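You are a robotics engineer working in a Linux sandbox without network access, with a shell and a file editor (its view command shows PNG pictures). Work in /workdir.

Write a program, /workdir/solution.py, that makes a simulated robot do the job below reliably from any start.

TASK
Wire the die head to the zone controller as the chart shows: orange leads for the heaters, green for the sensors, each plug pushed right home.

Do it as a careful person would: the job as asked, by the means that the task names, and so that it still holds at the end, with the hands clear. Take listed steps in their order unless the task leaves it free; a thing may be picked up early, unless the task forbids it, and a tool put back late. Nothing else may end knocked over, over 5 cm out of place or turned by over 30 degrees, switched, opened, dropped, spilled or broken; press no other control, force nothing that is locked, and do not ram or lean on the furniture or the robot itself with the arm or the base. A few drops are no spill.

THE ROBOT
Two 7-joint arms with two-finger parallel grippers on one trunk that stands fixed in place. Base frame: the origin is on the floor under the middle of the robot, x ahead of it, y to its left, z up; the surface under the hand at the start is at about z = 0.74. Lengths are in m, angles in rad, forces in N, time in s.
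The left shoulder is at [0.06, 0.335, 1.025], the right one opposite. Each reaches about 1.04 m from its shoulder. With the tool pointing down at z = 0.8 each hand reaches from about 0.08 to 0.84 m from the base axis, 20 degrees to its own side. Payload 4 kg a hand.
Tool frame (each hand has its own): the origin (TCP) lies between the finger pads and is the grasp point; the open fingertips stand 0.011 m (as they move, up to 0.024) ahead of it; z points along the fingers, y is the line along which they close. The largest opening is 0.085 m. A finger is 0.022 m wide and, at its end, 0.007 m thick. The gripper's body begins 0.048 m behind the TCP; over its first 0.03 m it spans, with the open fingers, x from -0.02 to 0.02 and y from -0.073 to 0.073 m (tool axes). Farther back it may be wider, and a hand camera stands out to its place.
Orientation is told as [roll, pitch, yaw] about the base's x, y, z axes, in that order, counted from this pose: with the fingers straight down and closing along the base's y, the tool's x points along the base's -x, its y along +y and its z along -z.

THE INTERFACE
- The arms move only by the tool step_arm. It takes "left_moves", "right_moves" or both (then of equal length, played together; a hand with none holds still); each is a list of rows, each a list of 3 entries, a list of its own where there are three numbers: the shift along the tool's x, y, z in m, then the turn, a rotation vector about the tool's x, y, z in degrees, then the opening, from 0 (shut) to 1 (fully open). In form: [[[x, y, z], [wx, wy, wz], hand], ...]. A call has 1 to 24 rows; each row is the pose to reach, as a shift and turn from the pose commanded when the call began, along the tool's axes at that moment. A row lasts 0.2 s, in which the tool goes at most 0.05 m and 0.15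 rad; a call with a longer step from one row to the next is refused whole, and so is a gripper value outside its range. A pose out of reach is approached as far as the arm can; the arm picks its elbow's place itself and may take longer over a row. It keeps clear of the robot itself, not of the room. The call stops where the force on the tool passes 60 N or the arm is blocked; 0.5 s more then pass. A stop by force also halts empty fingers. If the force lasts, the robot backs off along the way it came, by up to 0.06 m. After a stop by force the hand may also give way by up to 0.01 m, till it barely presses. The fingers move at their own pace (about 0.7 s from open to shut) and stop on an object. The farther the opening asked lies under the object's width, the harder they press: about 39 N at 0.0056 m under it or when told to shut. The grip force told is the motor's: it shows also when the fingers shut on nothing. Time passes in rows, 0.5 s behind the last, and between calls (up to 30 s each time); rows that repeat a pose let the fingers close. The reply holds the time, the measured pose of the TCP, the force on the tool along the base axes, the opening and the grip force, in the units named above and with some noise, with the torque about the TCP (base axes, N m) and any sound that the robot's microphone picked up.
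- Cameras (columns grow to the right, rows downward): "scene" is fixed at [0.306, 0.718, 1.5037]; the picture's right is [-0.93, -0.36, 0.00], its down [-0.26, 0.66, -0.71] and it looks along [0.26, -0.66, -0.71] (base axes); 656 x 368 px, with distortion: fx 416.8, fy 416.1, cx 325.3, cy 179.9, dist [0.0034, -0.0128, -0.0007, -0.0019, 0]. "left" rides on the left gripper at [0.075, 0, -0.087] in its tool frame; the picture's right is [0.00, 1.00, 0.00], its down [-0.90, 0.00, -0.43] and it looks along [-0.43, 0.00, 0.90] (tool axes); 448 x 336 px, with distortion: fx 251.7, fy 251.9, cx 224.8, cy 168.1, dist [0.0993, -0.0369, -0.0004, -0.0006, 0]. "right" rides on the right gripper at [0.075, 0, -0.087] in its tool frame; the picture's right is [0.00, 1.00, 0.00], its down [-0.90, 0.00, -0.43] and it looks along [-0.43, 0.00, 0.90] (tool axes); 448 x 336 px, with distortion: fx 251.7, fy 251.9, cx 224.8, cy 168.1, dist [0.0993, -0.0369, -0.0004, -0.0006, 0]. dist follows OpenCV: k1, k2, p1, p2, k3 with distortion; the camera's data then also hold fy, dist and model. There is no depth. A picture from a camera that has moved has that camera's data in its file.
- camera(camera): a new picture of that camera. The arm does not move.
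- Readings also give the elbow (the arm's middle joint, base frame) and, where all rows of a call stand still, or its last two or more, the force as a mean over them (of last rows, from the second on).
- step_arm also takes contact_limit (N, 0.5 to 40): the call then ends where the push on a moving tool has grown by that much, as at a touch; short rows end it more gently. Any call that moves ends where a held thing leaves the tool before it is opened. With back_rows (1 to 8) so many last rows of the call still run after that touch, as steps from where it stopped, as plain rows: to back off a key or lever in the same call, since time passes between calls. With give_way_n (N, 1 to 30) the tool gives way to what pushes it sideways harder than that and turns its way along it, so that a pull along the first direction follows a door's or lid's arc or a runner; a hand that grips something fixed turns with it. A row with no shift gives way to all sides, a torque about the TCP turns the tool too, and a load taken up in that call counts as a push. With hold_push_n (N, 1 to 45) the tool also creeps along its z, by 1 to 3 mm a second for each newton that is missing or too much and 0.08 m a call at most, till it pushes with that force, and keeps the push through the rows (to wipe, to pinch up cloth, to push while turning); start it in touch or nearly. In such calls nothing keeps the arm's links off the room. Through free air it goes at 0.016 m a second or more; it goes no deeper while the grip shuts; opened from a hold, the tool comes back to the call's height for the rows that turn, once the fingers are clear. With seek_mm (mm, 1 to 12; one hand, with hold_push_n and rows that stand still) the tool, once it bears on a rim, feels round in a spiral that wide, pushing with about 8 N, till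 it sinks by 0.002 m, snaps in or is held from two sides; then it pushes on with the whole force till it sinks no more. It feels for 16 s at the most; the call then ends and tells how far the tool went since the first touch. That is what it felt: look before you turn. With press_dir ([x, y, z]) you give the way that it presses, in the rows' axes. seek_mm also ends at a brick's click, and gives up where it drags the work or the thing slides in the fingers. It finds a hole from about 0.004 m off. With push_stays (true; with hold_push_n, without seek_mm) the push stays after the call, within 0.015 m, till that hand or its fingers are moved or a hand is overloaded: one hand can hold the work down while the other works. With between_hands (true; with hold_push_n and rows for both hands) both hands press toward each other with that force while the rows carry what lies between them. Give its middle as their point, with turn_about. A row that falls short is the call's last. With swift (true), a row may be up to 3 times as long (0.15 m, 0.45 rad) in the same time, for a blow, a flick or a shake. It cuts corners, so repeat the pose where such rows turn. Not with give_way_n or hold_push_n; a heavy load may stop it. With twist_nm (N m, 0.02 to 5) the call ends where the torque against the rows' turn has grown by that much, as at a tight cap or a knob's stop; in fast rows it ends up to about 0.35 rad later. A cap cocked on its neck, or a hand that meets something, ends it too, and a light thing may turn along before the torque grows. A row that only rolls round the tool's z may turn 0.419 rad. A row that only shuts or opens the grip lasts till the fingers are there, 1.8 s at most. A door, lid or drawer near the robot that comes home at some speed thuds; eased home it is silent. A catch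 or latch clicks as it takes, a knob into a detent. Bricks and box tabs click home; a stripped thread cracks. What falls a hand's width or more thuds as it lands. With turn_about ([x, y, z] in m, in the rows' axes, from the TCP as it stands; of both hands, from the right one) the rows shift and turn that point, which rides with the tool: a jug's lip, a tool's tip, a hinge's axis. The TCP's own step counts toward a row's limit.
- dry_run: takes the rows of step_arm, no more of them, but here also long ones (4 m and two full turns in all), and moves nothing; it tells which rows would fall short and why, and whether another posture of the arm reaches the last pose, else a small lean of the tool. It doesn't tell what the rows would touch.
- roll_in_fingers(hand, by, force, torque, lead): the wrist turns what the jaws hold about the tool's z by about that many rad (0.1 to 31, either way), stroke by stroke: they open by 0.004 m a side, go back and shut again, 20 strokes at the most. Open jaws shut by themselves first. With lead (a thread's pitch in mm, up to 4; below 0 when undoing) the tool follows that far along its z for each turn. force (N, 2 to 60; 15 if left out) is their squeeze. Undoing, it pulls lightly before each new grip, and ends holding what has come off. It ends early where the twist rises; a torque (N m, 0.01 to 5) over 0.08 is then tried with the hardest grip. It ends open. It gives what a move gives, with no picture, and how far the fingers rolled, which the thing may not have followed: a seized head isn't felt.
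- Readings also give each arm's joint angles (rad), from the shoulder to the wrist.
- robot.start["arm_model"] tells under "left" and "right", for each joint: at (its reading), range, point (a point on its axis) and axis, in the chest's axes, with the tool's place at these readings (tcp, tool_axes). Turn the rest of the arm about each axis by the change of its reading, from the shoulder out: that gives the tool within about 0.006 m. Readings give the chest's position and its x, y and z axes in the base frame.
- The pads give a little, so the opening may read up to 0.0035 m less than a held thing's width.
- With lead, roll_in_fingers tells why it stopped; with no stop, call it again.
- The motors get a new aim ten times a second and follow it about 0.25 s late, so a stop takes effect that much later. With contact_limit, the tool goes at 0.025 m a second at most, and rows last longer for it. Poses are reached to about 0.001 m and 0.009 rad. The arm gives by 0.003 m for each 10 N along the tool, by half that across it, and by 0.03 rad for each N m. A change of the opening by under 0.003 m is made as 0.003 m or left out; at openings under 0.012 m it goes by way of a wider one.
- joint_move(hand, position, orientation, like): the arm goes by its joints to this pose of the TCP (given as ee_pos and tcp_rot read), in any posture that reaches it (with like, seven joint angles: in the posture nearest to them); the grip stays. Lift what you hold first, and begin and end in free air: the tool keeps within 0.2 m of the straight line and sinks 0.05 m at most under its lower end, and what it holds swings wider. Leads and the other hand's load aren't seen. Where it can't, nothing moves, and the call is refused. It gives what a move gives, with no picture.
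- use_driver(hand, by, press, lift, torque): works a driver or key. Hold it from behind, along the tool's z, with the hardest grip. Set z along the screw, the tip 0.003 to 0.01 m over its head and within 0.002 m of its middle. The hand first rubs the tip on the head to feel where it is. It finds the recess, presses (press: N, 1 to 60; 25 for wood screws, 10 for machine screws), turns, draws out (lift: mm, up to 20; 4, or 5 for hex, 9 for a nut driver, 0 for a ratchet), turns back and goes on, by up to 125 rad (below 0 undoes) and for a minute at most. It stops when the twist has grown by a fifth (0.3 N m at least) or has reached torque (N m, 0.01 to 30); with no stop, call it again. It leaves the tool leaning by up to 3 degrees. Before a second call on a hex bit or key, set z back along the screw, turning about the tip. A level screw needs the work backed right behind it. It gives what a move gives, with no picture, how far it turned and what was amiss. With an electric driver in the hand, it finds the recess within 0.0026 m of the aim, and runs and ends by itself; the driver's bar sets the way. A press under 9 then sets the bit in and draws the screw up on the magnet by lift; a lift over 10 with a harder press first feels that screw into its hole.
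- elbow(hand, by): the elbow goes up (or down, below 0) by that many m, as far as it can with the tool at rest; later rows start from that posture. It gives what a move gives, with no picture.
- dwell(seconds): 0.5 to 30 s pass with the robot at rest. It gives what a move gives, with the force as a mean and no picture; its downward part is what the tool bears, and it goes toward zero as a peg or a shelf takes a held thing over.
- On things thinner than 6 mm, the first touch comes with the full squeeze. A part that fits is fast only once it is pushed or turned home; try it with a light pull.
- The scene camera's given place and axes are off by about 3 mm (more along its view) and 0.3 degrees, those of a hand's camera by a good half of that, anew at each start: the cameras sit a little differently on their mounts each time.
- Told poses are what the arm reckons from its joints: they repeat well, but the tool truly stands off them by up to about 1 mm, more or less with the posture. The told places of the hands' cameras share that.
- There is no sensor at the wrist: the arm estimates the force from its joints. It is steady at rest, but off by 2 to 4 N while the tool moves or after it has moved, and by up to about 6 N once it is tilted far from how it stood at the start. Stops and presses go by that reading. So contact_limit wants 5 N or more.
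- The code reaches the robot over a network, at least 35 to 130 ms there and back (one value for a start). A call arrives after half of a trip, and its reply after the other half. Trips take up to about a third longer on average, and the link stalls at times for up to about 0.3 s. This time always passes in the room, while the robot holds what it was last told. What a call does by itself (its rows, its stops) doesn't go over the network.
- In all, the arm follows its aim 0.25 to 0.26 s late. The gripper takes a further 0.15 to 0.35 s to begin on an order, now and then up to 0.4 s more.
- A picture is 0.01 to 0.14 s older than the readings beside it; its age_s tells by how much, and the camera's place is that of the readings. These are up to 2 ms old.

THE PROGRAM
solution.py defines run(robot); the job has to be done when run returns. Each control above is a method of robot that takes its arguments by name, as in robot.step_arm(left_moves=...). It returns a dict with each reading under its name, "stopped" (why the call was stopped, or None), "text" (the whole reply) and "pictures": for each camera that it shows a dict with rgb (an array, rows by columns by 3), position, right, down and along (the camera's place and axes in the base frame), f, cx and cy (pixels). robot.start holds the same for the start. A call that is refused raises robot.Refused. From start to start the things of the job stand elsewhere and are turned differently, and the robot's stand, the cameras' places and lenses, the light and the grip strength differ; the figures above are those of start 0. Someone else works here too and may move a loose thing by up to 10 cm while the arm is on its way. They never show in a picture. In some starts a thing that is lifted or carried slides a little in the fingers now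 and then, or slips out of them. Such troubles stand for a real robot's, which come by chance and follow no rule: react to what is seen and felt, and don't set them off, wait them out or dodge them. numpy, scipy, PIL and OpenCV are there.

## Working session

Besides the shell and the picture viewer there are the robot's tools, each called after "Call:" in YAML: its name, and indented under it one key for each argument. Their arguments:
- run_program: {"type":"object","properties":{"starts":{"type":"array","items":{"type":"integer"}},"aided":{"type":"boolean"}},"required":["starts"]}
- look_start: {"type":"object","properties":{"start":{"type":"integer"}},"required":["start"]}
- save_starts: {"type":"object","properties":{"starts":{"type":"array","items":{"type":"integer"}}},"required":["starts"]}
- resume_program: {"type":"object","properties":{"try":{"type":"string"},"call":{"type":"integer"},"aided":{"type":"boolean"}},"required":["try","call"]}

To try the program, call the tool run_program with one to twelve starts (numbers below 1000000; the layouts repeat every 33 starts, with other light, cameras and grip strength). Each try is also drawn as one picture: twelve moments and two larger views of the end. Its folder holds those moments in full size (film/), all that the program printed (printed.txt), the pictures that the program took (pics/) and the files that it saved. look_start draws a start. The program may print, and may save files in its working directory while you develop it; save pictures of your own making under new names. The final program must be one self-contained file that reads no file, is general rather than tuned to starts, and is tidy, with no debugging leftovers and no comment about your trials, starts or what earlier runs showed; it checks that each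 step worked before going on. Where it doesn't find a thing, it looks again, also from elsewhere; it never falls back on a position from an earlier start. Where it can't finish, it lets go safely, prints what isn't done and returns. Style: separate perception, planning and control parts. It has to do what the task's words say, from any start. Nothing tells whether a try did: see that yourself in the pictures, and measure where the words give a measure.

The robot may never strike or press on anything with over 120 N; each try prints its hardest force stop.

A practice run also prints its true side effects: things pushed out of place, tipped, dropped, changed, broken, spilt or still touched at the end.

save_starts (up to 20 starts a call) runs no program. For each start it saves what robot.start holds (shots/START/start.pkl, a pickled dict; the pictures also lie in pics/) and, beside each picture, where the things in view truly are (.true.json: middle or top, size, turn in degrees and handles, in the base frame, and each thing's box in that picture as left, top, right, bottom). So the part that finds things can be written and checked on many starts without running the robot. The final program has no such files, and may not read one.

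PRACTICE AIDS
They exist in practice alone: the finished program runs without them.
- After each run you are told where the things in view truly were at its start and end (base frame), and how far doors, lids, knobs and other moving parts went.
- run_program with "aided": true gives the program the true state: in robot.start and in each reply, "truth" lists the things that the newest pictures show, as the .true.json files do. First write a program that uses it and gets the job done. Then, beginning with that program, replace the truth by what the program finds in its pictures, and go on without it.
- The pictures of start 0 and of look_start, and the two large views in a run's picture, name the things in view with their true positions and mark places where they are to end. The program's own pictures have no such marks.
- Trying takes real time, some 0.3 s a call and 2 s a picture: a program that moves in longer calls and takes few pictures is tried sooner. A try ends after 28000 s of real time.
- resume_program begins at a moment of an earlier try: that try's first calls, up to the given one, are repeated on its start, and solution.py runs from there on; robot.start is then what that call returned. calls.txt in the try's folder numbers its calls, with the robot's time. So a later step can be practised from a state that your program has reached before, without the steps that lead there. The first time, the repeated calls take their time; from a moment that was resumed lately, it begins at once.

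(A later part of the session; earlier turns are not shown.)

```bash
cd /workdir; cat dev/src/60_plan.py
```

```text
# ----------------------------------------------------------------------------------------------------------------------
# Planning
# ----------------------------------------------------------------------------------------------------------------------

LEANS = np.radians([12.0, 22.0, 33.0])
SPARE_OPENING = 0.014
THUMB_OPENING = 0.011
EASY_SPAN, WIDEST_SPAN = 0.8 * CORD_LENGTH, 0.87 * CORD_LENGTH
SHIFT_COST = 1.5
# Where the fingers may come down, ahead of and beside the place where they are to shut.
ENTRIES = ([(ahead, 0.0) for ahead in (0.0, -0.015, 0.02, -0.03, 0.035, -0.045, -0.06, -0.08, -0.1)]
           + list(itertools.product((0.0, -0.03, -0.06), (-0.025, 0.025, -0.045, 0.045))))


@dataclass(eq=False)
class Grip:
    """A way to take hold of a plug or its cord.

    The tool comes down at `entry` from its pose, slides in under any cords that hang there, and shuts on `width`.
    """
    tool: Pose
    entry: np.ndarray
    width: float
    risk: float

    @property
    def is_on_cord(self):
        return self.width == CORD_WIDTH

    def way_in(self):
        entry = self.tool.shifted(self.entry)
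        return [entry.backed(0.09), entry.backed(0.02), entry, self.tool.shifted(self.entry[2] * UP), self.tool]

    def way_out(self):
        entry = self.tool.shifted(self.entry * (1, 1, 0) + 0.005 * UP)
        return [self.tool.shifted(0.005 * UP), entry, entry.backed(0.04)]


@dataclass(eq=False)
class Move:
    """A hand takes a plug into `socket` or, with none, to a better place on the table. The tool lets go at `end`."""
    plug: Plug
    hand: str
    grip: Grip
    end: Pose
    socket: Socket
    cost: float


def pinch_pose(place, yaw, lean, width, floor):
    """The tool pose that has this place between the pads, with the fingertips just clear of the floor."""
    axes = tool_axes(yaw, lean)
    ahead = fingertip_depth(width) - (place[2] - floor - 0.0012 - 0.011 * abs(np.sin(lean))) / np.cos(lean)
    return Pose(place - ahead * axes[:, 2], axes)


def upright_size(kind, pose):
    """A plug's width and height as it lies."""
    size = 2 * kind.half_width, 2 * kind.half_height
    return size[::-1] if is_on_edge(pose) else size


def body_pinch(kind, pose, lean, yaw=0.0):
    """The tool pose that holds a plug just behind its middle, so that the fingers stay clear of the panel."""
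    width, height = upright_size(kind, pose)
    place = pose.to_base([-0.004, 0.0, 0.0])
    return pinch_pose(place, pose.yaw + yaw, lean + pose.pitch * np.cos(yaw), width, place[2] - height / 2)


def thumb_pose(socket, way_out, lean):
    """The tool pose in which the fingertips, astride the boot, touch the back of a plug in this socket."""
    axes = tool_axes(socket.pose.yaw, lean)
    back = socket.plug_pose(way_out).to_base([-socket.kind.half_length, 0.0, -0.002])
    return Pose(back - axes @ (-0.011, 0.0, fingertip_depth(THUMB_OPENING)), axes)


def strain(hand, *tools):
    """The cost of reaching these tool poses in turn: small in the middle of the arm's range and very large beyond it."""
    cost = 0.0
    for tool, yaw in zip(tools, np.abs(np.unwrap([wrapped(tool.yaw + np.pi) for tool in tools]))):
        stretch = np.linalg.norm(tool.backed(0.31).position - SHOULDER[hand])
        lean = np.arccos(-tool.axes[2, 2])
        cost += (0.3 * stretch + 2 * max(0.0, stretch - 0.66) + 200 * max(0.0, stretch - 0.725)
                 + lean * (0.3 + 20 * max(0.0, 0.49 - stretch)) + 0.1 * yaw + 10 * max(0.0, yaw - 2.2))
    return cost


def carried(tool, pose, goal):
    """Where the tool is once it has carried what it holds from `pose` to `goal`."""
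    return goal.times(pose.inverse()).times(tool)


class Surroundings:
    """What a hand has to mind near one plug: the boxes, the other plugs and the other cords."""

    def __init__(self, bench, plug):
        self.table_z = bench.table_z
        self.solids = np.concatenate([bench.box_points] + [other.surface() for other in bench.plugs if other.socket])
        alike = bench.cords[plug.kind]
        is_own = cKDTree(plug.cord[:20]).query(alike)[0] < 0.009
        self.cords = np.concatenate([alike[~is_own], bench.cords[plug.kind.other]])
        # Just behind a seated plug, its cord can't give way.
        roots = [self.cords[np.linalg.norm(self.cords - other.pose.position, axis=1) < 0.055]
                 for other in bench.plugs if other.socket]
        self.plugs = np.concatenate([np.zeros((0, 3)), *[root[root[:, 2] > self.table_z + 0.03] for root in roots],
                                     *[other.surface() for other in bench.loose_plugs() if other is not plug]])

    def risk(self, tool, opening, cords):
        """0 where the hand has room, 1 where it meets a cord, more where it meets a plug or a box."""
        return (np.clip((0.006 - gripper_gap(tool, opening, cords)) / 0.006, 0.0, 1.0)
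                + 2 * np.clip((0.003 - gripper_gap(tool, opening, self.plugs)) / 0.004, 0.0, 1.0)
                + 100 * (gripper_gap(tool, opening, self.solids) < 0.004))

    def best_grip(self, tool, width, height):
        """The least risky way in to this tool pose, round a thing of this width and height."""
        opening, grips = width + SPARE_OPENING, []
        if gripper_gap(tool, opening, self.solids) < 0.004:
            return Grip(tool, np.zeros(3), width, 100.0)
        low = self.cords[self.cords[:, 2] < self.table_z + height + 0.002]
        for ahead, beside in ENTRIES:
            slide = np.hypot(ahead, beside)
            risk = 5 * slide + 0.1 * (beside != 0)
            if risk < min((grip.risk for grip in grips), default=np.inf):
                entry = turned(tool.yaw + np.pi) @ (ahead, beside, height + 0.003 if beside else 0.005)
                on_the_way = max(self.risk(tool.shifted(share * entry), opening, low) for share in (0.0, 0.5))
                risk += self.risk(tool.shifted(entry), opening, self.cords) + (1 + 15 * slide) * on_the_way
                grips.append(Grip(tool, entry, width, risk))
        return min(grips, key=lambda grip: grip.risk)


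def body_grips(plug, surroundings, yaw=0.0):
    return [surroundings.best_grip(body_pinch(plug.kind, plug.pose, lean, yaw), *upright_size(plug.kind, plug.pose))
            for lean in LEANS]


def cord_grips(plug, surroundings):
    """Grips on the cord behind a plug, the best first, each with the cord's pose and its length from the plug."""
    grips = []
    for index in range(2, min(len(plug.cord) - 2, 24), 3):
        place, way = plug.cord[index], plug.cord[index - 2] - plug.cord[index + 2]
        yaw = np.arctan2(way[1], way[0])
        length = plug.kind.tail_length + np.linalg.norm(np.diff(plug.cord[:index + 1], axis=0), axis=1).sum()
        floor = max(surroundings.table_z - 0.001, place[2] - 0.012)
        for turn, lean in itertools.product((0.0, np.pi), (0.05, LEANS[1])):
            grip = surroundings.best_grip(pinch_pose(place, yaw + turn, lean, CORD_WIDTH, floor), CORD_WIDTH, 0.004)
            if grip.risk < 100:
                grips.append((grip, Pose(np.r_[place[:2], floor], turned(yaw)), length))
    return sorted(grips, key=lambda entry: entry[0].risk + 3 * entry[2])


def ferry_strain(kind, pose, socket):
    """The least strain with which one hand takes a plug from this pose to the socket."""
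    flat = Pose(pose.position, turned(pose.yaw))
    tools = [body_pinch(kind, flat, lean) for lean in LEANS]
    return min(strain(hand, tool, carried(tool, flat, socket.plug_pose())) for hand in HANDS for tool in tools)


def lead_openings(bench, lead, socket):
    """The ways to begin a lead that is to join this socket to its partner.

    Each is a plug, its socket, the strain of taking it there, and the further cost for the whole lead. The first
    plug should not drag its partner along, nor cross it, since the twisted cord would lift the partner.
    """
    openings = []
    for (plug, other), goal in itertools.product(itertools.permutations(lead), (socket, socket.partner)):
        side = np.sign(bench.across(plug.pose) - bench.across(other.pose))
        crossing = np.clip(1.0 - side * (bench.across(goal.pose) - bench.across(other.pose)) / 0.05, 0.0, 1.0)
        ends_twisted = side * (bench.across(goal.pose) - bench.across(goal.partner.pose)) < 0
        drag = max(0.0, goal.plug_pose().distance(other.pose) - EASY_SPAN)
        ways = plug.pose.distance(goal.pose) ** 2 + other.pose.distance(goal.partner.pose) ** 2
        cost = 4.5 * crossing + 0.4 * ends_twisted + 15 * drag + 2 * ways
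        openings.append((plug, goal, min(ferry_strain(plug.kind, plug.pose, goal), 2.5),
                         cost + min(ferry_strain(plug.kind, other.pose, goal.partner), 2.5)))
    return openings


def cover(plug, socket):
    """From 0 to 1, how much the cord from this socket to its partner will hang in the way of a hand at the plug."""
    first, second = (end.plug_pose().to_base([-end.kind.tail_length, 0.0, 0.0]) for end in (socket, socket.partner))
    half_span = (first - second) / 2
    bulge = np.sqrt(max(0.0, 2 * (0.96 * CORD_LENGTH / np.pi) ** 2 - half_span @ half_span))
    angles = np.linspace(0, np.pi, 60)[:, None]
    arc = second + (1 + np.cos(angles)) * half_span - np.sin(angles) * bulge * socket.pose.axes[:, 0]
    return np.clip((0.05 - np.linalg.norm((arc - plug.pose.position)[:, :2], axis=1).min()) / 0.025, 0.0, 1.0)


def next_connections(bench):
    """The plugs that may go in next, each with its socket and a cost.

    A begun lead is finished first. The others get their sockets and their order so that the plugs have short ways
    and few finished cords come to hang over those that are left.
    """
    paired = [plug for plug in bench.loose_plugs() if plug.partner]
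    leads = [(plug, plug.partner) for plug in paired
             if not plug.partner.socket and bench.across(plug.pose) > bench.across(plug.partner.pose)]
    sockets = bench.sockets[:SOCKET_COUNT]
    free = [socket for socket in sockets if not socket.plug and not socket.partner.plug]
    openings = {(lead, socket): lead_openings(bench, lead, socket)
                for lead, socket in itertools.product(leads, free) if lead[0].kind is socket.kind}
    covers = {(plug, socket): cover(plug, socket) for plug, socket in itertools.product(paired, sockets)}

    @functools.cache
    def totals(leads_left, sockets_left):
        """For each lead and socket that may come next, the least cost of all that is left."""
        costs = {}
        for (lead, socket), ways in openings.items():
            if lead in leads_left and socket in sockets_left:
                over = [sum(covers[plug, taken] for taken in sockets if taken not in sockets_left) for plug in lead]
                costs[lead, socket] = (min(first + further for _, _, first, further in ways)
                                       + sum(0.5 * count + 0.4 * count ** 2 for count in over)
                                       + min(totals(leads_left - {lead}, sockets_left - {socket}).values(), default=0))
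        return costs

    connections = [(plug, plug.partner.socket.partner, -2.0) for plug in paired if plug.partner.socket]
    costs = totals(frozenset(leads), frozenset(free))
    for choice, total in costs.items():
        least = min(further for *_, further in openings[choice])
        connections += [(plug, goal, further - least + 3 * (total - min(costs.values())))
                        for plug, goal, _, further in openings[choice]]
    return connections


def place_cost(bench, plug, socket, surroundings, pose):
    """How awkward it would be to take a plug on from this pose to its socket."""
    span = pose.distance(plug.partner.pose)
    is_twisted = ((bench.across(pose) - bench.across(plug.partner.pose))
                  * (bench.across(socket.pose) - bench.across(socket.partner.pose)) < 0)
    tool = body_pinch(plug.kind, pose, LEANS[0])
    return (2 * pose.distance(plug.pose) + ferry_strain(plug.kind, pose, socket) + 0.3 * is_twisted
            + 6 * max(0.0, span - EASY_SPAN) + 100 * (span > WIDEST_SPAN)
            + min(surroundings.risk(tool, 2 * plug.kind.half_width + 0.03, surroundings.cords), 3.0))


def pulling_moves(bench, plug, socket, surroundings):
    """Moves that draw an awkwardly lying plug along the table by its cord."""
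    moves = []
    for grip, cord, length in cord_grips(plug, surroundings)[:10]:
        pulls = []
        for turn, distance in itertools.product((-0.6, -0.3, 0.0, 0.3, 0.6), (0.07, 0.11, 0.15, 0.2)):
            way = heading(cord.yaw + turn)
            goal = Pose(np.r_[(cord.position - distance * way)[:2], bench.table_z + 0.004], turned(cord.yaw + turn))
            end = carried(grip.tool, cord, goal)
            if (bench.middle.to_local(goal.position)[0] > -0.32
                    and goal.distance(plug.partner.pose) + length < WIDEST_SPAN + 0.04):
                pose = lying_pose(plug.kind, goal.position + length * way, goal.yaw, bench.table_z)
                in_the_way = np.mean([surroundings.risk(grip.tool.toward(end, share).shifted(0.012 * UP), CORD_WIDTH,
                                                        surroundings.cords) for share in (0.4, 0.7, 1.0)])
                pulls.append((0.3 * abs(turn) + in_the_way + place_cost(bench, plug, socket, surroundings, pose), end))
        for hand in HANDS if pulls else ():
            cost, end = min(((cost + strain(hand, grip.tool, end), end) for cost, end in pulls), key=lambda way: way[0])
            moves.append(Move(plug, hand, grip, end, None, cost + grip.risk + 0.4 + 3 * length))
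    return moves


def relaying_moves(bench, plug, socket, surroundings):
    """Moves that lift an awkwardly lying plug to a better place. One that stands on edge is tipped over there."""
    grid = itertools.product(np.arange(-0.25, -0.07, 0.035), np.arange(-0.45, 0.46, 0.03))
    poses = [lying_pose(plug.kind, bench.middle.to_base([x, y, 0.0]), bench.middle.yaw, bench.table_z) for x, y in grid]
    least_way = 0.04 + 0.05 * min(plug.times_shifted, 2)
    places = sorted(((place_cost(bench, plug, socket, surroundings, pose), pose) for pose in poses
                     if pose.distance(plug.pose) > least_way), key=lambda place: place[0])[:20]
    held = Pose(plug.pose.position, turned(plug.pose.yaw, plug.pose.pitch))
    roll, rise = (0.78 * (-1) ** plug.times_shifted, 0.02) if is_on_edge(plug.pose) else (0.0, 0.0)
    moves = []
    for grip in body_grips(plug, surroundings) + body_grips(plug, surroundings, np.pi):
        ends = [(cost + 0.3 * abs(yaw),
                 carried(grip.tool, held, Pose(pose.position + rise * UP, turned(pose.yaw + yaw, roll=roll))))
                for (cost, pose), yaw in itertools.product(places, (0.0, -1.2, 1.2))]
        for hand in HANDS if grip.risk < 100 else ():
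            cost, end = min(((cost + strain(hand, grip.tool, end), end) for cost, end in ends), key=lambda way: way[0])
            moves.append(Move(plug, hand, grip, end, None, cost + grip.risk))
    return moves


def plan_moves(bench):
    """The sensible next moves, the most promising first."""
    moves = []
    for plug, socket, order_cost in sorted(next_connections(bench), key=lambda connection: connection[2]):
        if len(moves) > 12 and order_cost + 0.3 > min(move.cost for move in moves):
            break
        surroundings = Surroundings(bench, plug)
        options = []
        for grip, hand in itertools.product([] if is_on_edge(plug.pose) else body_grips(plug, surroundings), HANDS):
            end = carried(grip.tool, Pose(plug.pose.position, turned(plug.pose.yaw, plug.pose.pitch)),
                          socket.plug_pose())
            options.append(Move(plug, hand, grip, end, socket, grip.risk + strain(hand, grip.tool, end)))
        if plug.failed_grips or min((move.cost for move in options), default=np.inf) > SHIFT_COST:
            options += relaying_moves(bench, plug, socket, surroundings)
            if plug.failed_grips or not options or not is_on_edge(plug.pose):
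                options += pulling_moves(bench, plug, socket, surroundings)
        for move in options:
            alike = sum(0.6 + 0.4 * (np.linalg.norm(failed.entry - move.grip.entry) < 0.01)
                        for failed in plug.failed_grips if failed.tool.distance(move.grip.tool) < 0.02)
            move.cost += order_cost + alike + 0.2 * len(plug.failed_grips) + 3 * (not plug.is_seen)
            move.cost += 0.0 if move.socket else 0.5 * plug.times_shifted
        moves += options
    return sorted((move for move in moves if move.cost < 20), key=lambda move: move.cost)


def easiest_push(socket):
    """The hand and the lean with which a plug in this socket is most easily pushed."""
    return min(itertools.product(HANDS, LEANS), key=lambda way: strain(way[0], thumb_pose(socket, 0.0, way[1])))


def lifted(bench, tool):
    """The pose above this one at which a plug is carried, in front of the boxes."""
    too_far = max(0.0, bench.middle.to_local(tool.position)[0] + 0.06)
    return tool.shifted((bench.table_z + 0.115 - tool.position[2]) * UP - too_far * bench.middle.axes[:, 0])


def route(bench, move):
    """The tool poses by which a move takes what it holds to just short of its end."""
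    way_out = move.grip.way_out()
    if move.grip.is_on_cord:
        return [*way_out[:2], move.end.shifted(0.012 * UP)]
    if move.socket:
        over_end = move.end.shifted(0.08 * UP - 0.035 * move.socket.pose.axes[:, 0])
        return [*way_out, lifted(bench, way_out[-1]), over_end]
    return [*way_out, lifted(bench, way_out[-1]), lifted(bench, move.end), move.end.shifted(0.02 * UP)]


def survey_stations(bench, stations):
    """For each camera place (x, y, z, lean) on the left, the tool poses of the two hands, mirrored about the middle."""
    return [{hand: [bench.middle.times(camera_at([x, SIDE[hand] * y, z], np.radians(lean)))] for hand in HANDS}
            for x, y, z, lean in stations]
```

```bash
cd /workdir; cat dev/src/70_arms.py dev/src/75_handle.py
```

```text
# ----------------------------------------------------------------------------------------------------------------------
# Control: the arms
# ----------------------------------------------------------------------------------------------------------------------

class Arms:
    """Moves the hands along tool poses, keeps the latest readings, counts the snaps heard and takes pictures."""

    MOST_ROWS = 24
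    TURN_PER_ROW = 0.13
    PLAIN_POSTURE = [-0.5, 0.4, -0.9, 1.6, 0.4, 1.3, 2.6]
    # With the wrist bent this way, the last joint has room to turn the tool far to either side.
    WORK_POSTURE = [-0.5, 0.4, -0.9, 1.6, 0.4 - np.pi, -1.3, 2.6 - np.pi]

    def __init__(self, robot):
        self.robot, self.reading = robot, robot.start
        self.asked_opening = dict.fromkeys(HANDS, FULL_OPENING)
        self.mount_errors = dict.fromkeys(HANDS, np.zeros(6))
        self.side_errors = {hand: [] for hand in HANDS}
        self.snaps = 0

    def tool(self, hand):
        axes = Rotation.from_euler("xyz", self.reading[hand + "_tcp_rot"]).as_matrix() @ TOOL_DOWN
        return Pose(np.array(self.reading[hand + "_ee_pos"]), axes)

    def opening(self, hand):
        return self.reading[hand + "_width"]

    def force(self, hand):
        return np.array(self.reading[hand + "_force"])

    def look(self, hand):
        picture = self.robot.camera(camera=hand)["pictures"][hand]
        return View(picture, hand, self.tool(hand), self.opening(hand), self.mount_errors[hand])

    def rows(self, hand, path):
        start = self.tool(hand)
        return [[start.to_local(pose.position).tolist(),
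                 Rotation.from_matrix(start.axes.T @ pose.axes).as_rotvec(degrees=True).tolist(),
                 self.asked_opening[hand] / FULL_OPENING] for pose in path]

    def step(self, paths, **options):
        """Plays one pose a row, for each hand that has a path. Tells whether nothing stopped the arms."""
        moves = {hand + "_moves": self.rows(hand, path) for hand, path in paths.items()}
        self.reading = self.robot.step_arm(**moves, **options)
        self.snaps += any(sound in str(self.reading.get("heard")) for sound in ("snap", "click"))
        if "out of reach" in self.reading["text"]: debug("  ~", [l[:5] + l[54:] for l in self.reading["text"].split("\n") if "out of reach" in l])  #DBG
        return not self.reading["stopped"]

    def move(self, stops, pace=0.045, **options):
        """Takes each hand through its stops on straight lines, at `pace` a row. Tells whether they got there."""
        paths = {}
        for hand, poses in stops.items():
            paths[hand] = []
            for start, end in zip([self.tool(hand), *poses], poses):
                count = int(max(start.distance(end) / pace, start.angle(end) / self.TURN_PER_ROW)) + 1
                paths[hand] += [start.toward(end, row / count) for row in range(1, count + 1)]
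        length = max(map(len, paths.values())) + 1
        paths = {hand: path + [path[-1]] * (length - len(path)) for hand, path in paths.items()}
        for first in range(0, length, self.MOST_ROWS):
            part = {hand: path[first:first + self.MOST_ROWS] for hand, path in paths.items()}
            if not self.step(part, **options) or not all(self.is_at(hand, path[-1]) for hand, path in part.items()):
                return False
        return True

    def feel(self, hand, stops, limit=9.0, pace=0.005):
        """Moves slowly and stops at a touch. Tells whether the hand got through all its stops."""
        return all(self.move({hand: [stop]}, pace, contact_limit=limit)
                   for stop in stops if self.tool(hand).distance(stop) > 0.001)

    def seek(self, hand, direction, spiral):
        """Presses lightly along a direction and feels round for a hole."""
        tool = self.tool(hand)
        self.step({hand: [tool] * 8}, hold_push_n=12.0, seek_mm=spiral, press_dir=(direction @ tool.axes).tolist())

    def push(self, hand, direction, axes, idle, farthest, forces):
        """Pushes along a direction with these forces in turn, wiggling in between, until something snaps; eases off.

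        The arm yields under the load, so each step turns the tool back to `axes` and gives way to side forces.
        `idle` is the force that is read in free air.
        """
        start = aim = self.tool(hand)
        snaps, fingertips = self.snaps, np.array([0.0, 0.0, 0.02])
        for wanted in forces:
            for _ in range(10):
                tool, load = self.tool(hand), self.force(hand) - idle
                missing, is_far = wanted + load @ direction, (tool.position - start.position) @ direction > farthest
                debug("   push", ((tool.position - start.position) * 1000).round(1), load.round(0), round(tool.angle(Pose(tool.position, axes)), 3), self.opening(hand), self.snaps - snaps) if VERBOSE else None  #DBG
                if missing < 2.0 or is_far:
                    break
                shift = min(0.0035, missing / 2500) * direction + (load - (load @ direction) * direction) / 4000
                goal = Pose(tool.to_base(fingertips) + shift - axes @ fingertips, axes)
                aim = aim.times(tool.inverse()).times(goal)
                if not self.step({hand: [goal]}):
                    return
            if self.snaps > snaps or is_far or wanted == forces[-1]:
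                break
            debug("WIGGLE", wanted, ((tool.position - start.position) * 1000).round(1), load.round(0))  #DBG
            if not self.wiggle(hand, direction):
                return
        tool = self.tool(hand)
        debug("pushed", ((tool.position - start.position) * 1000).round(1), (self.force(hand) - idle).round(0), self.snaps - snaps)  #DBG
        self.move({hand: [tool.times(aim.inverse()).times(tool)]}, 0.005)
        debug("   eased", ((self.tool(hand).position - start.position) * 1000).round(1), (self.force(hand) - idle).round(0)) if VERBOSE else None  #DBG

    def wiggle(self, hand, direction):
        """Spirals a little round a level direction and comes back to the middle, which frees pins that jam."""
        tool, across = self.tool(hand), np.cross(UP, direction)
        radii = np.r_[np.linspace(0.0005, 0.004, 21), 0.002, 0.0]
        return self.step({hand: [tool.shifted(radius * (np.cos(0.8 * row) * UP + np.sin(0.8 * row) * across))
                                 for row, radius in enumerate(radii)]})

    def is_at(self, hand, pose):
        return self.tool(hand).distance(pose) < 0.004 and self.tool(hand).angle(pose) < 0.02

    def can_reach(self, hand, stops):
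        reply = self.robot.dry_run(**{hand + "_moves": self.rows(hand, stops)})
        if "fall short" in reply["text"]: debug("dry", reply["text"].replace("posture", "pose")[:150])  #DBG
        return "fall short" not in reply["text"]

    def set_opening(self, hand, opening):
        """Opens or shuts the fingers with the tool at rest, and waits until they stand still."""
        self.asked_opening[hand] = opening
        for _ in range(4):
            before = self.opening(hand)
            self.step({hand: [self.tool(hand)]})
            if abs(self.opening(hand) - before) < 0.0006 or abs(self.opening(hand) - opening) < 0.0015:
                break

    def in_work_posture(self, hand):
        angles = self.reading[hand + "_joint angles"]
        return abs(angles[0]) < 1.7 and angles[4] < 0 and angles[5] < 0

    def take_work_posture(self, hand):
        """Changes the arm's posture in free air, in two goes where it finds no way in one."""
        for postures in ([self.WORK_POSTURE], [self.PLAIN_POSTURE, self.WORK_POSTURE]):
            for place in ([0.42, 0.3, 1.1], [0.38, 0.42, 1.06], [0.46, 0.2, 1.12], [0.5, 0.4, 1.15]):
                for posture in postures:
                    if self.in_work_posture(hand):
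                        return
                    try:
                        self.reading = self.robot.joint_move(hand=hand, orientation=[0.0, 0.0, 0.0], like=posture,
                                                             position=[place[0], SIDE[hand] * place[1], place[2]])
                        debug("posture", hand, place, posture[5], self.reading[hand + "_joint angles"])  #DBG
                    except self.robot.Refused as refusal:
                        debug("refused", hand, place, posture[5], refusal, self.reading[hand + "_joint angles"])  #DBG
                        break


# ----------------------------------------------------------------------------------------------------------------------
# Control: handling a plug
# ----------------------------------------------------------------------------------------------------------------------

class Handling:
    """One hand's work on one plug. `held` is the plug's pose in the tool's frame."""

    MOST_TUG = 8.0
    SPIRALS = (5, 10)
    FIRM_PUSH, HELD_PUSHES, HARD_PUSHES = (21.0,), (21.0, 23.0), (21.0, 27.0, 34.0)
    # How far short of home a plug may seem to be with its pins in the holes: after a push, and at the first touch.
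    PINS_IN, PINS_PERHAPS_IN = 0.0085, 0.011
    CATCH_DEPTH = 0.005

    def __init__(self, arms, bench, hand, plug):
        self.arms, self.bench, self.hand, self.plug = arms, bench, hand, plug
        self.held = None

    @property
    def tool(self):
        return self.arms.tool(self.hand)

    def go(self, *stops, pace=0.045, **options):
        return self.arms.move({self.hand: list(stops)}, pace, **options)

    def tool_for(self, pose):
        return pose.times(self.held.inverse())

    def carry_out(self, move):
        """Makes the move. Tells whether it worked; either way the hand ends empty and clear of the table."""
        if not self.aim(move) or not self.take(move):
            return False
        if self.carry(move):
            if not move.socket:
                self.plug.pose = carried(self.plug.pose, move.grip.tool, move.end)
                self.plug.times_shifted += 1
                self.put_down(move.end)
                return True
            if self.insert(move.socket):
                return True
        self.put_back(move.grip)
        return False

    def aim(self, move):
        """Looks at the plug from close by and sets the grip right. Tells whether it is worth trying."""
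        plug, over = self.plug, move.grip.tool.backed(0.09)
        self.arms.asked_opening[self.hand] = move.grip.width + SPARE_OPENING
        if not self.go(over.shifted(0.06 * UP), over):
            return False
        if move.grip.is_on_cord:
            return True
        view = self.arms.look(self.hand)
        note("aim", [plug.kind, plug.pose])  #DBG
        self.bench.hide_fixtures(view)
        seen = sight_closely(view, plug.kind, plug.pose, self.bench.table_z)
        debug("aim", round(seen.misfit, 2), round(seen.pose.distance(plug.pose) * 1000, 1), round(np.degrees(seen.pose.angle(plug.pose))), versus(plug.kind, seen.pose))  #DBG
        if seen.misfit > 0.45:
            return bool(plug.failed_grips)
        is_as_planned = seen.pose.distance(plug.pose) < 0.01 and seen.pose.angle(plug.pose) < 0.3
        move.grip.tool, plug.pose = carried(move.grip.tool, plug.pose, seen.pose), seen.pose
        return is_as_planned

    def take(self, move):
        """Slides in round the plug or its cord and shuts. Backs out again unless it is well held."""
        arms, hand, grip = self.arms, self.hand, move.grip
        above, near, entry, across, bottom = grip.way_in()
        if self.go(above, near) and arms.feel(hand, [entry, across]):
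            arms.feel(hand, [bottom])
        debug("down", ((self.tool.position - bottom.position) * 1000).round(1))  #DBG
        if self.tool.distance(bottom) < 0.0045:
            arms.set_opening(hand, 0.0)
            debug("shut", arms.opening(hand))  #DBG
            if self.is_holding(grip.width) and (not move.socket or self.note_hold()):
                return True
            arms.set_opening(hand, grip.width + SPARE_OPENING)
        self.withdraw()
        return False

    def is_holding(self, width):
        return -0.0041 < self.arms.opening(self.hand) - width < 0.002

    def note_hold(self):
        """Works out how the plug sits now that the fingers have centred it. Tells whether it is well held."""
        tool, pose = self.tool, self.plug.pose
        self.held = Pose(tool.to_local(pose.position) * (1, 0, 1), tool.axes.T @ turned(tool.yaw + np.pi, pose.pitch))
        if not self.check_hold():
            return False
        if lowest_point(self.plug.kind, pose) < self.bench.table_z + 0.001:
            # The camera can't tell how far off the plug is, but the table under it can.
            sight = self.held.position - CAMERA_ON_TOOL
            rise = self.bench.table_z - lowest_point(self.plug.kind, tool.times(self.held))
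            debug("CORRECT", round(rise * 1000, 1)) if abs(rise) > 0.0005 else None  #DBG
            self.held = self.held.shifted(sight * rise / (tool.axes @ sight)[2])
        return True

    def check_hold(self):
        """Notes how far the plug has slid or tipped in the fingers. Tells whether it is still well held."""
        if not self.is_holding(2 * self.plug.kind.half_width):
            return False
        view = self.arms.look(self.hand)
        note("held", [self.plug.kind, self.held])  #DBG
        self.held = fit_held_plug(view, self.plug.kind, self.held) or self.held
        return -0.014 < self.held.position[0] < 0.005

    def carry(self, move):
        """Follows the move's route. Where other cords may be caught, it goes slowly and stops at a tug."""
        first, *stops = route(self.bench, move)
        if move.grip.risk < 0.05 and not move.grip.is_on_cord and not self.plug.failed_grips:
            return self.go(first, *stops[:2], pace=0.015) and self.go(*stops[2:], pace=0.035)
        self.go(first)
        idle = self.arms.force(self.hand)
        for stop in stops:
            for _ in range(3):
                if self.tool.distance(stop) < 0.002 or self.go(stop, pace=0.025, contact_limit=self.MOST_TUG):
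                    break
                debug("TUG", (self.arms.force(self.hand) - idle).round(1))  #DBG
                if np.linalg.norm(self.arms.force(self.hand) - idle) > 0.75 * self.MOST_TUG:
                    return False
            else:
                return False
        return True

    def aimed(self, socket):
        """The socket, set sideways by as much as the plugs that have gone home so far showed the camera to be off."""
        errors = self.arms.side_errors[self.hand] or sum(self.arms.side_errors.values(), []) or [0.0]
        return replace(socket, pose=socket.pose.shifted(np.median(errors) * socket.pose.axes[:, 1]))

    def offset(self, socket):
        """How far the held plug is short of home, to the left of it and above it."""
        return socket.plug_pose().to_local(self.tool.times(self.held).position) * (-1, 1, 1)

    def insert(self, socket):
        """Pushes the plug home. Lets go, and tells so, only once the socket holds it."""
        arms, aimed = self.arms, self.aimed(socket)
        for spiral in self.SPIRALS:
            if not self.check_hold() or not self.present(aimed):
                break
            snaps = arms.snaps
            if self.enter(aimed, spiral):
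                socket.plug, self.plug.socket, self.plug.pose = self.plug, socket, socket.plug_pose()
                short, beside, _ = self.offset(socket)
                debug("in", (self.offset(socket) * 1000).round(1), arms.snaps - snaps)  #DBG
                self.let_go()
                if arms.snaps > snaps:
                    arms.side_errors[self.hand].append(beside)
                else:
                    lean = np.clip(np.arccos(-self.tool.axes[2, 2]), LEANS[0], LEANS[-1])
                    self.push_from_behind(socket, max(short, self.CATCH_DEPTH), lean)
                self.withdraw()
                return True
            clear = self.tool.shifted(-0.025 * socket.pose.axes[:, 0])
            self.go(clear, clear.shifted(0.07 * UP), pace=0.01)
        self.go(lifted(self.bench, self.tool), pace=0.025)
        return False

    def enter(self, socket, spiral):
        """Touches the socket, feels round for its holes if need be, and pushes. Tells whether the pins are in."""
        arms, hand, inward = self.arms, self.hand, socket.pose.axes[:, 0]
        idle, snaps = arms.force(hand), arms.snaps

        def press(forces):
            arms.push(hand, inward, self.tool_for(socket.pose).axes, idle, self.offset(socket)[0] + 0.004, forces)

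        def is_in():
            short, *beside = self.offset(socket)
            return arms.snaps > snaps or short < self.PINS_IN and np.linalg.norm(beside) < 0.0045

        arms.feel(hand, [self.tool_for(socket.plug_pose())], limit=7.0, pace=0.002)
        debug("touch", (self.offset(socket) * 1000).round(1), (arms.force(hand) - idle).round(0))  #DBG
        if self.offset(socket)[0] < self.PINS_PERHAPS_IN:
            press(self.FIRM_PUSH)
        if not is_in():
            arms.seek(hand, inward, spiral)
            debug("SEEK", spiral, (self.offset(socket) * 1000).round(1), arms.snaps - snaps)  #DBG
            press(self.FIRM_PUSH)
        if arms.snaps == snaps and is_in():
            press(self.HELD_PUSHES)
        return (arms.snaps > snaps or self.check_hold()) and is_in()

    def present(self, socket):
        """Brings the pins to just in front of the holes, unless the hand would meet the panel with this hold."""
        gap = gripper_gap(self.tool_for(socket.plug_pose(0.006)), self.arms.opening(self.hand), self.bench.box_points)
        start = self.tool_for(socket.plug_pose(0.018))
        return (gap > 0.001 and self.go(self.tool_for(socket.plug_pose(0.022)).shifted(0.02 * UP), pace=0.025)
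                and self.arms.feel(self.hand, [start], limit=12.0)
                and (self.tool.distance(start) < 0.0007 or self.go(start, pace=0.01)))

    def push_from_behind(self, socket, way_out, lean):
        """From just above, sets the fingertips behind a plug that stands out of its socket and pushes it home."""
        arms, hand, inward = self.arms, self.hand, socket.pose.axes[:, 0]
        behind = thumb_pose(self.aimed(socket), way_out + 0.004, lean)
        self.go(self.tool.backed(0.025), behind.backed(0.02), pace=0.02)
        arms.set_opening(hand, THUMB_OPENING)
        idle = arms.force(hand)
        arms.feel(hand, [behind])
        debug("THUMB", socket.name, round(way_out * 1000, 1), ((self.tool.position - behind.position) * 1000).round(1), arms.opening(hand))  #DBG
        if self.tool.distance(behind) < 0.004:
            is_easy = way_out < 0.6 * self.CATCH_DEPTH and not socket.extra_pushes
            arms.push(hand, inward, behind.axes, idle, way_out + 0.008, self.FIRM_PUSH if is_easy else self.HARD_PUSHES)
            self.go(self.tool.shifted(-0.003 * inward))
        socket.extra_pushes += 1

    def push_again(self, socket, way_out, lean):
        """Comes down on a plug that is in its socket, but not right home, and pushes it in."""
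        self.arms.asked_opening[self.hand] = THUMB_OPENING + 0.004
        behind = thumb_pose(socket, way_out + 0.004, lean)
        self.go(behind.backed(0.06).shifted(0.06 * UP), behind.backed(0.03))
        self.push_from_behind(socket, way_out, lean)
        self.withdraw()

    def put_back(self, grip):
        """Lays down what the fingers still hold. A hand that is still low goes back, to slacken what it has caught."""
        if self.arms.opening(self.hand) < 0.001:
            if not grip.is_on_cord:
                self.plug.pose = Pose(np.r_[self.tool.position[:2], self.plug.pose.position[2]], self.plug.pose.axes)
            self.withdraw()
        elif self.tool.position[2] < grip.tool.position[2] + 0.025:
            halfway = self.tool.toward(grip.tool, 0.5)
            self.put_down(halfway.shifted((grip.tool.position[2] - halfway.position[2]) * UP))
        else:
            spot = grip.tool.shifted(grip.entry * (1, 1, 0))
            is_far = np.linalg.norm((self.tool.position - spot.position)[:2]) > 0.07
            self.go(*[lifted(self.bench, spot)] * int(is_far), spot.backed(0.02), pace=0.03)
            self.put_down(spot)

    def put_down(self, tool):
        self.arms.feel(self.hand, [tool.shifted(0.0005 * UP)])
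        self.let_go()
        self.withdraw()

    def let_go(self):
        self.arms.set_opening(self.hand, self.arms.opening(self.hand) + 0.012)

    def withdraw(self):
        clear = self.tool.backed(0.06)
        self.go(clear, clear.shifted(0.06 * UP - 0.025 * self.bench.middle.axes[:, 0]), pace=0.025)
```

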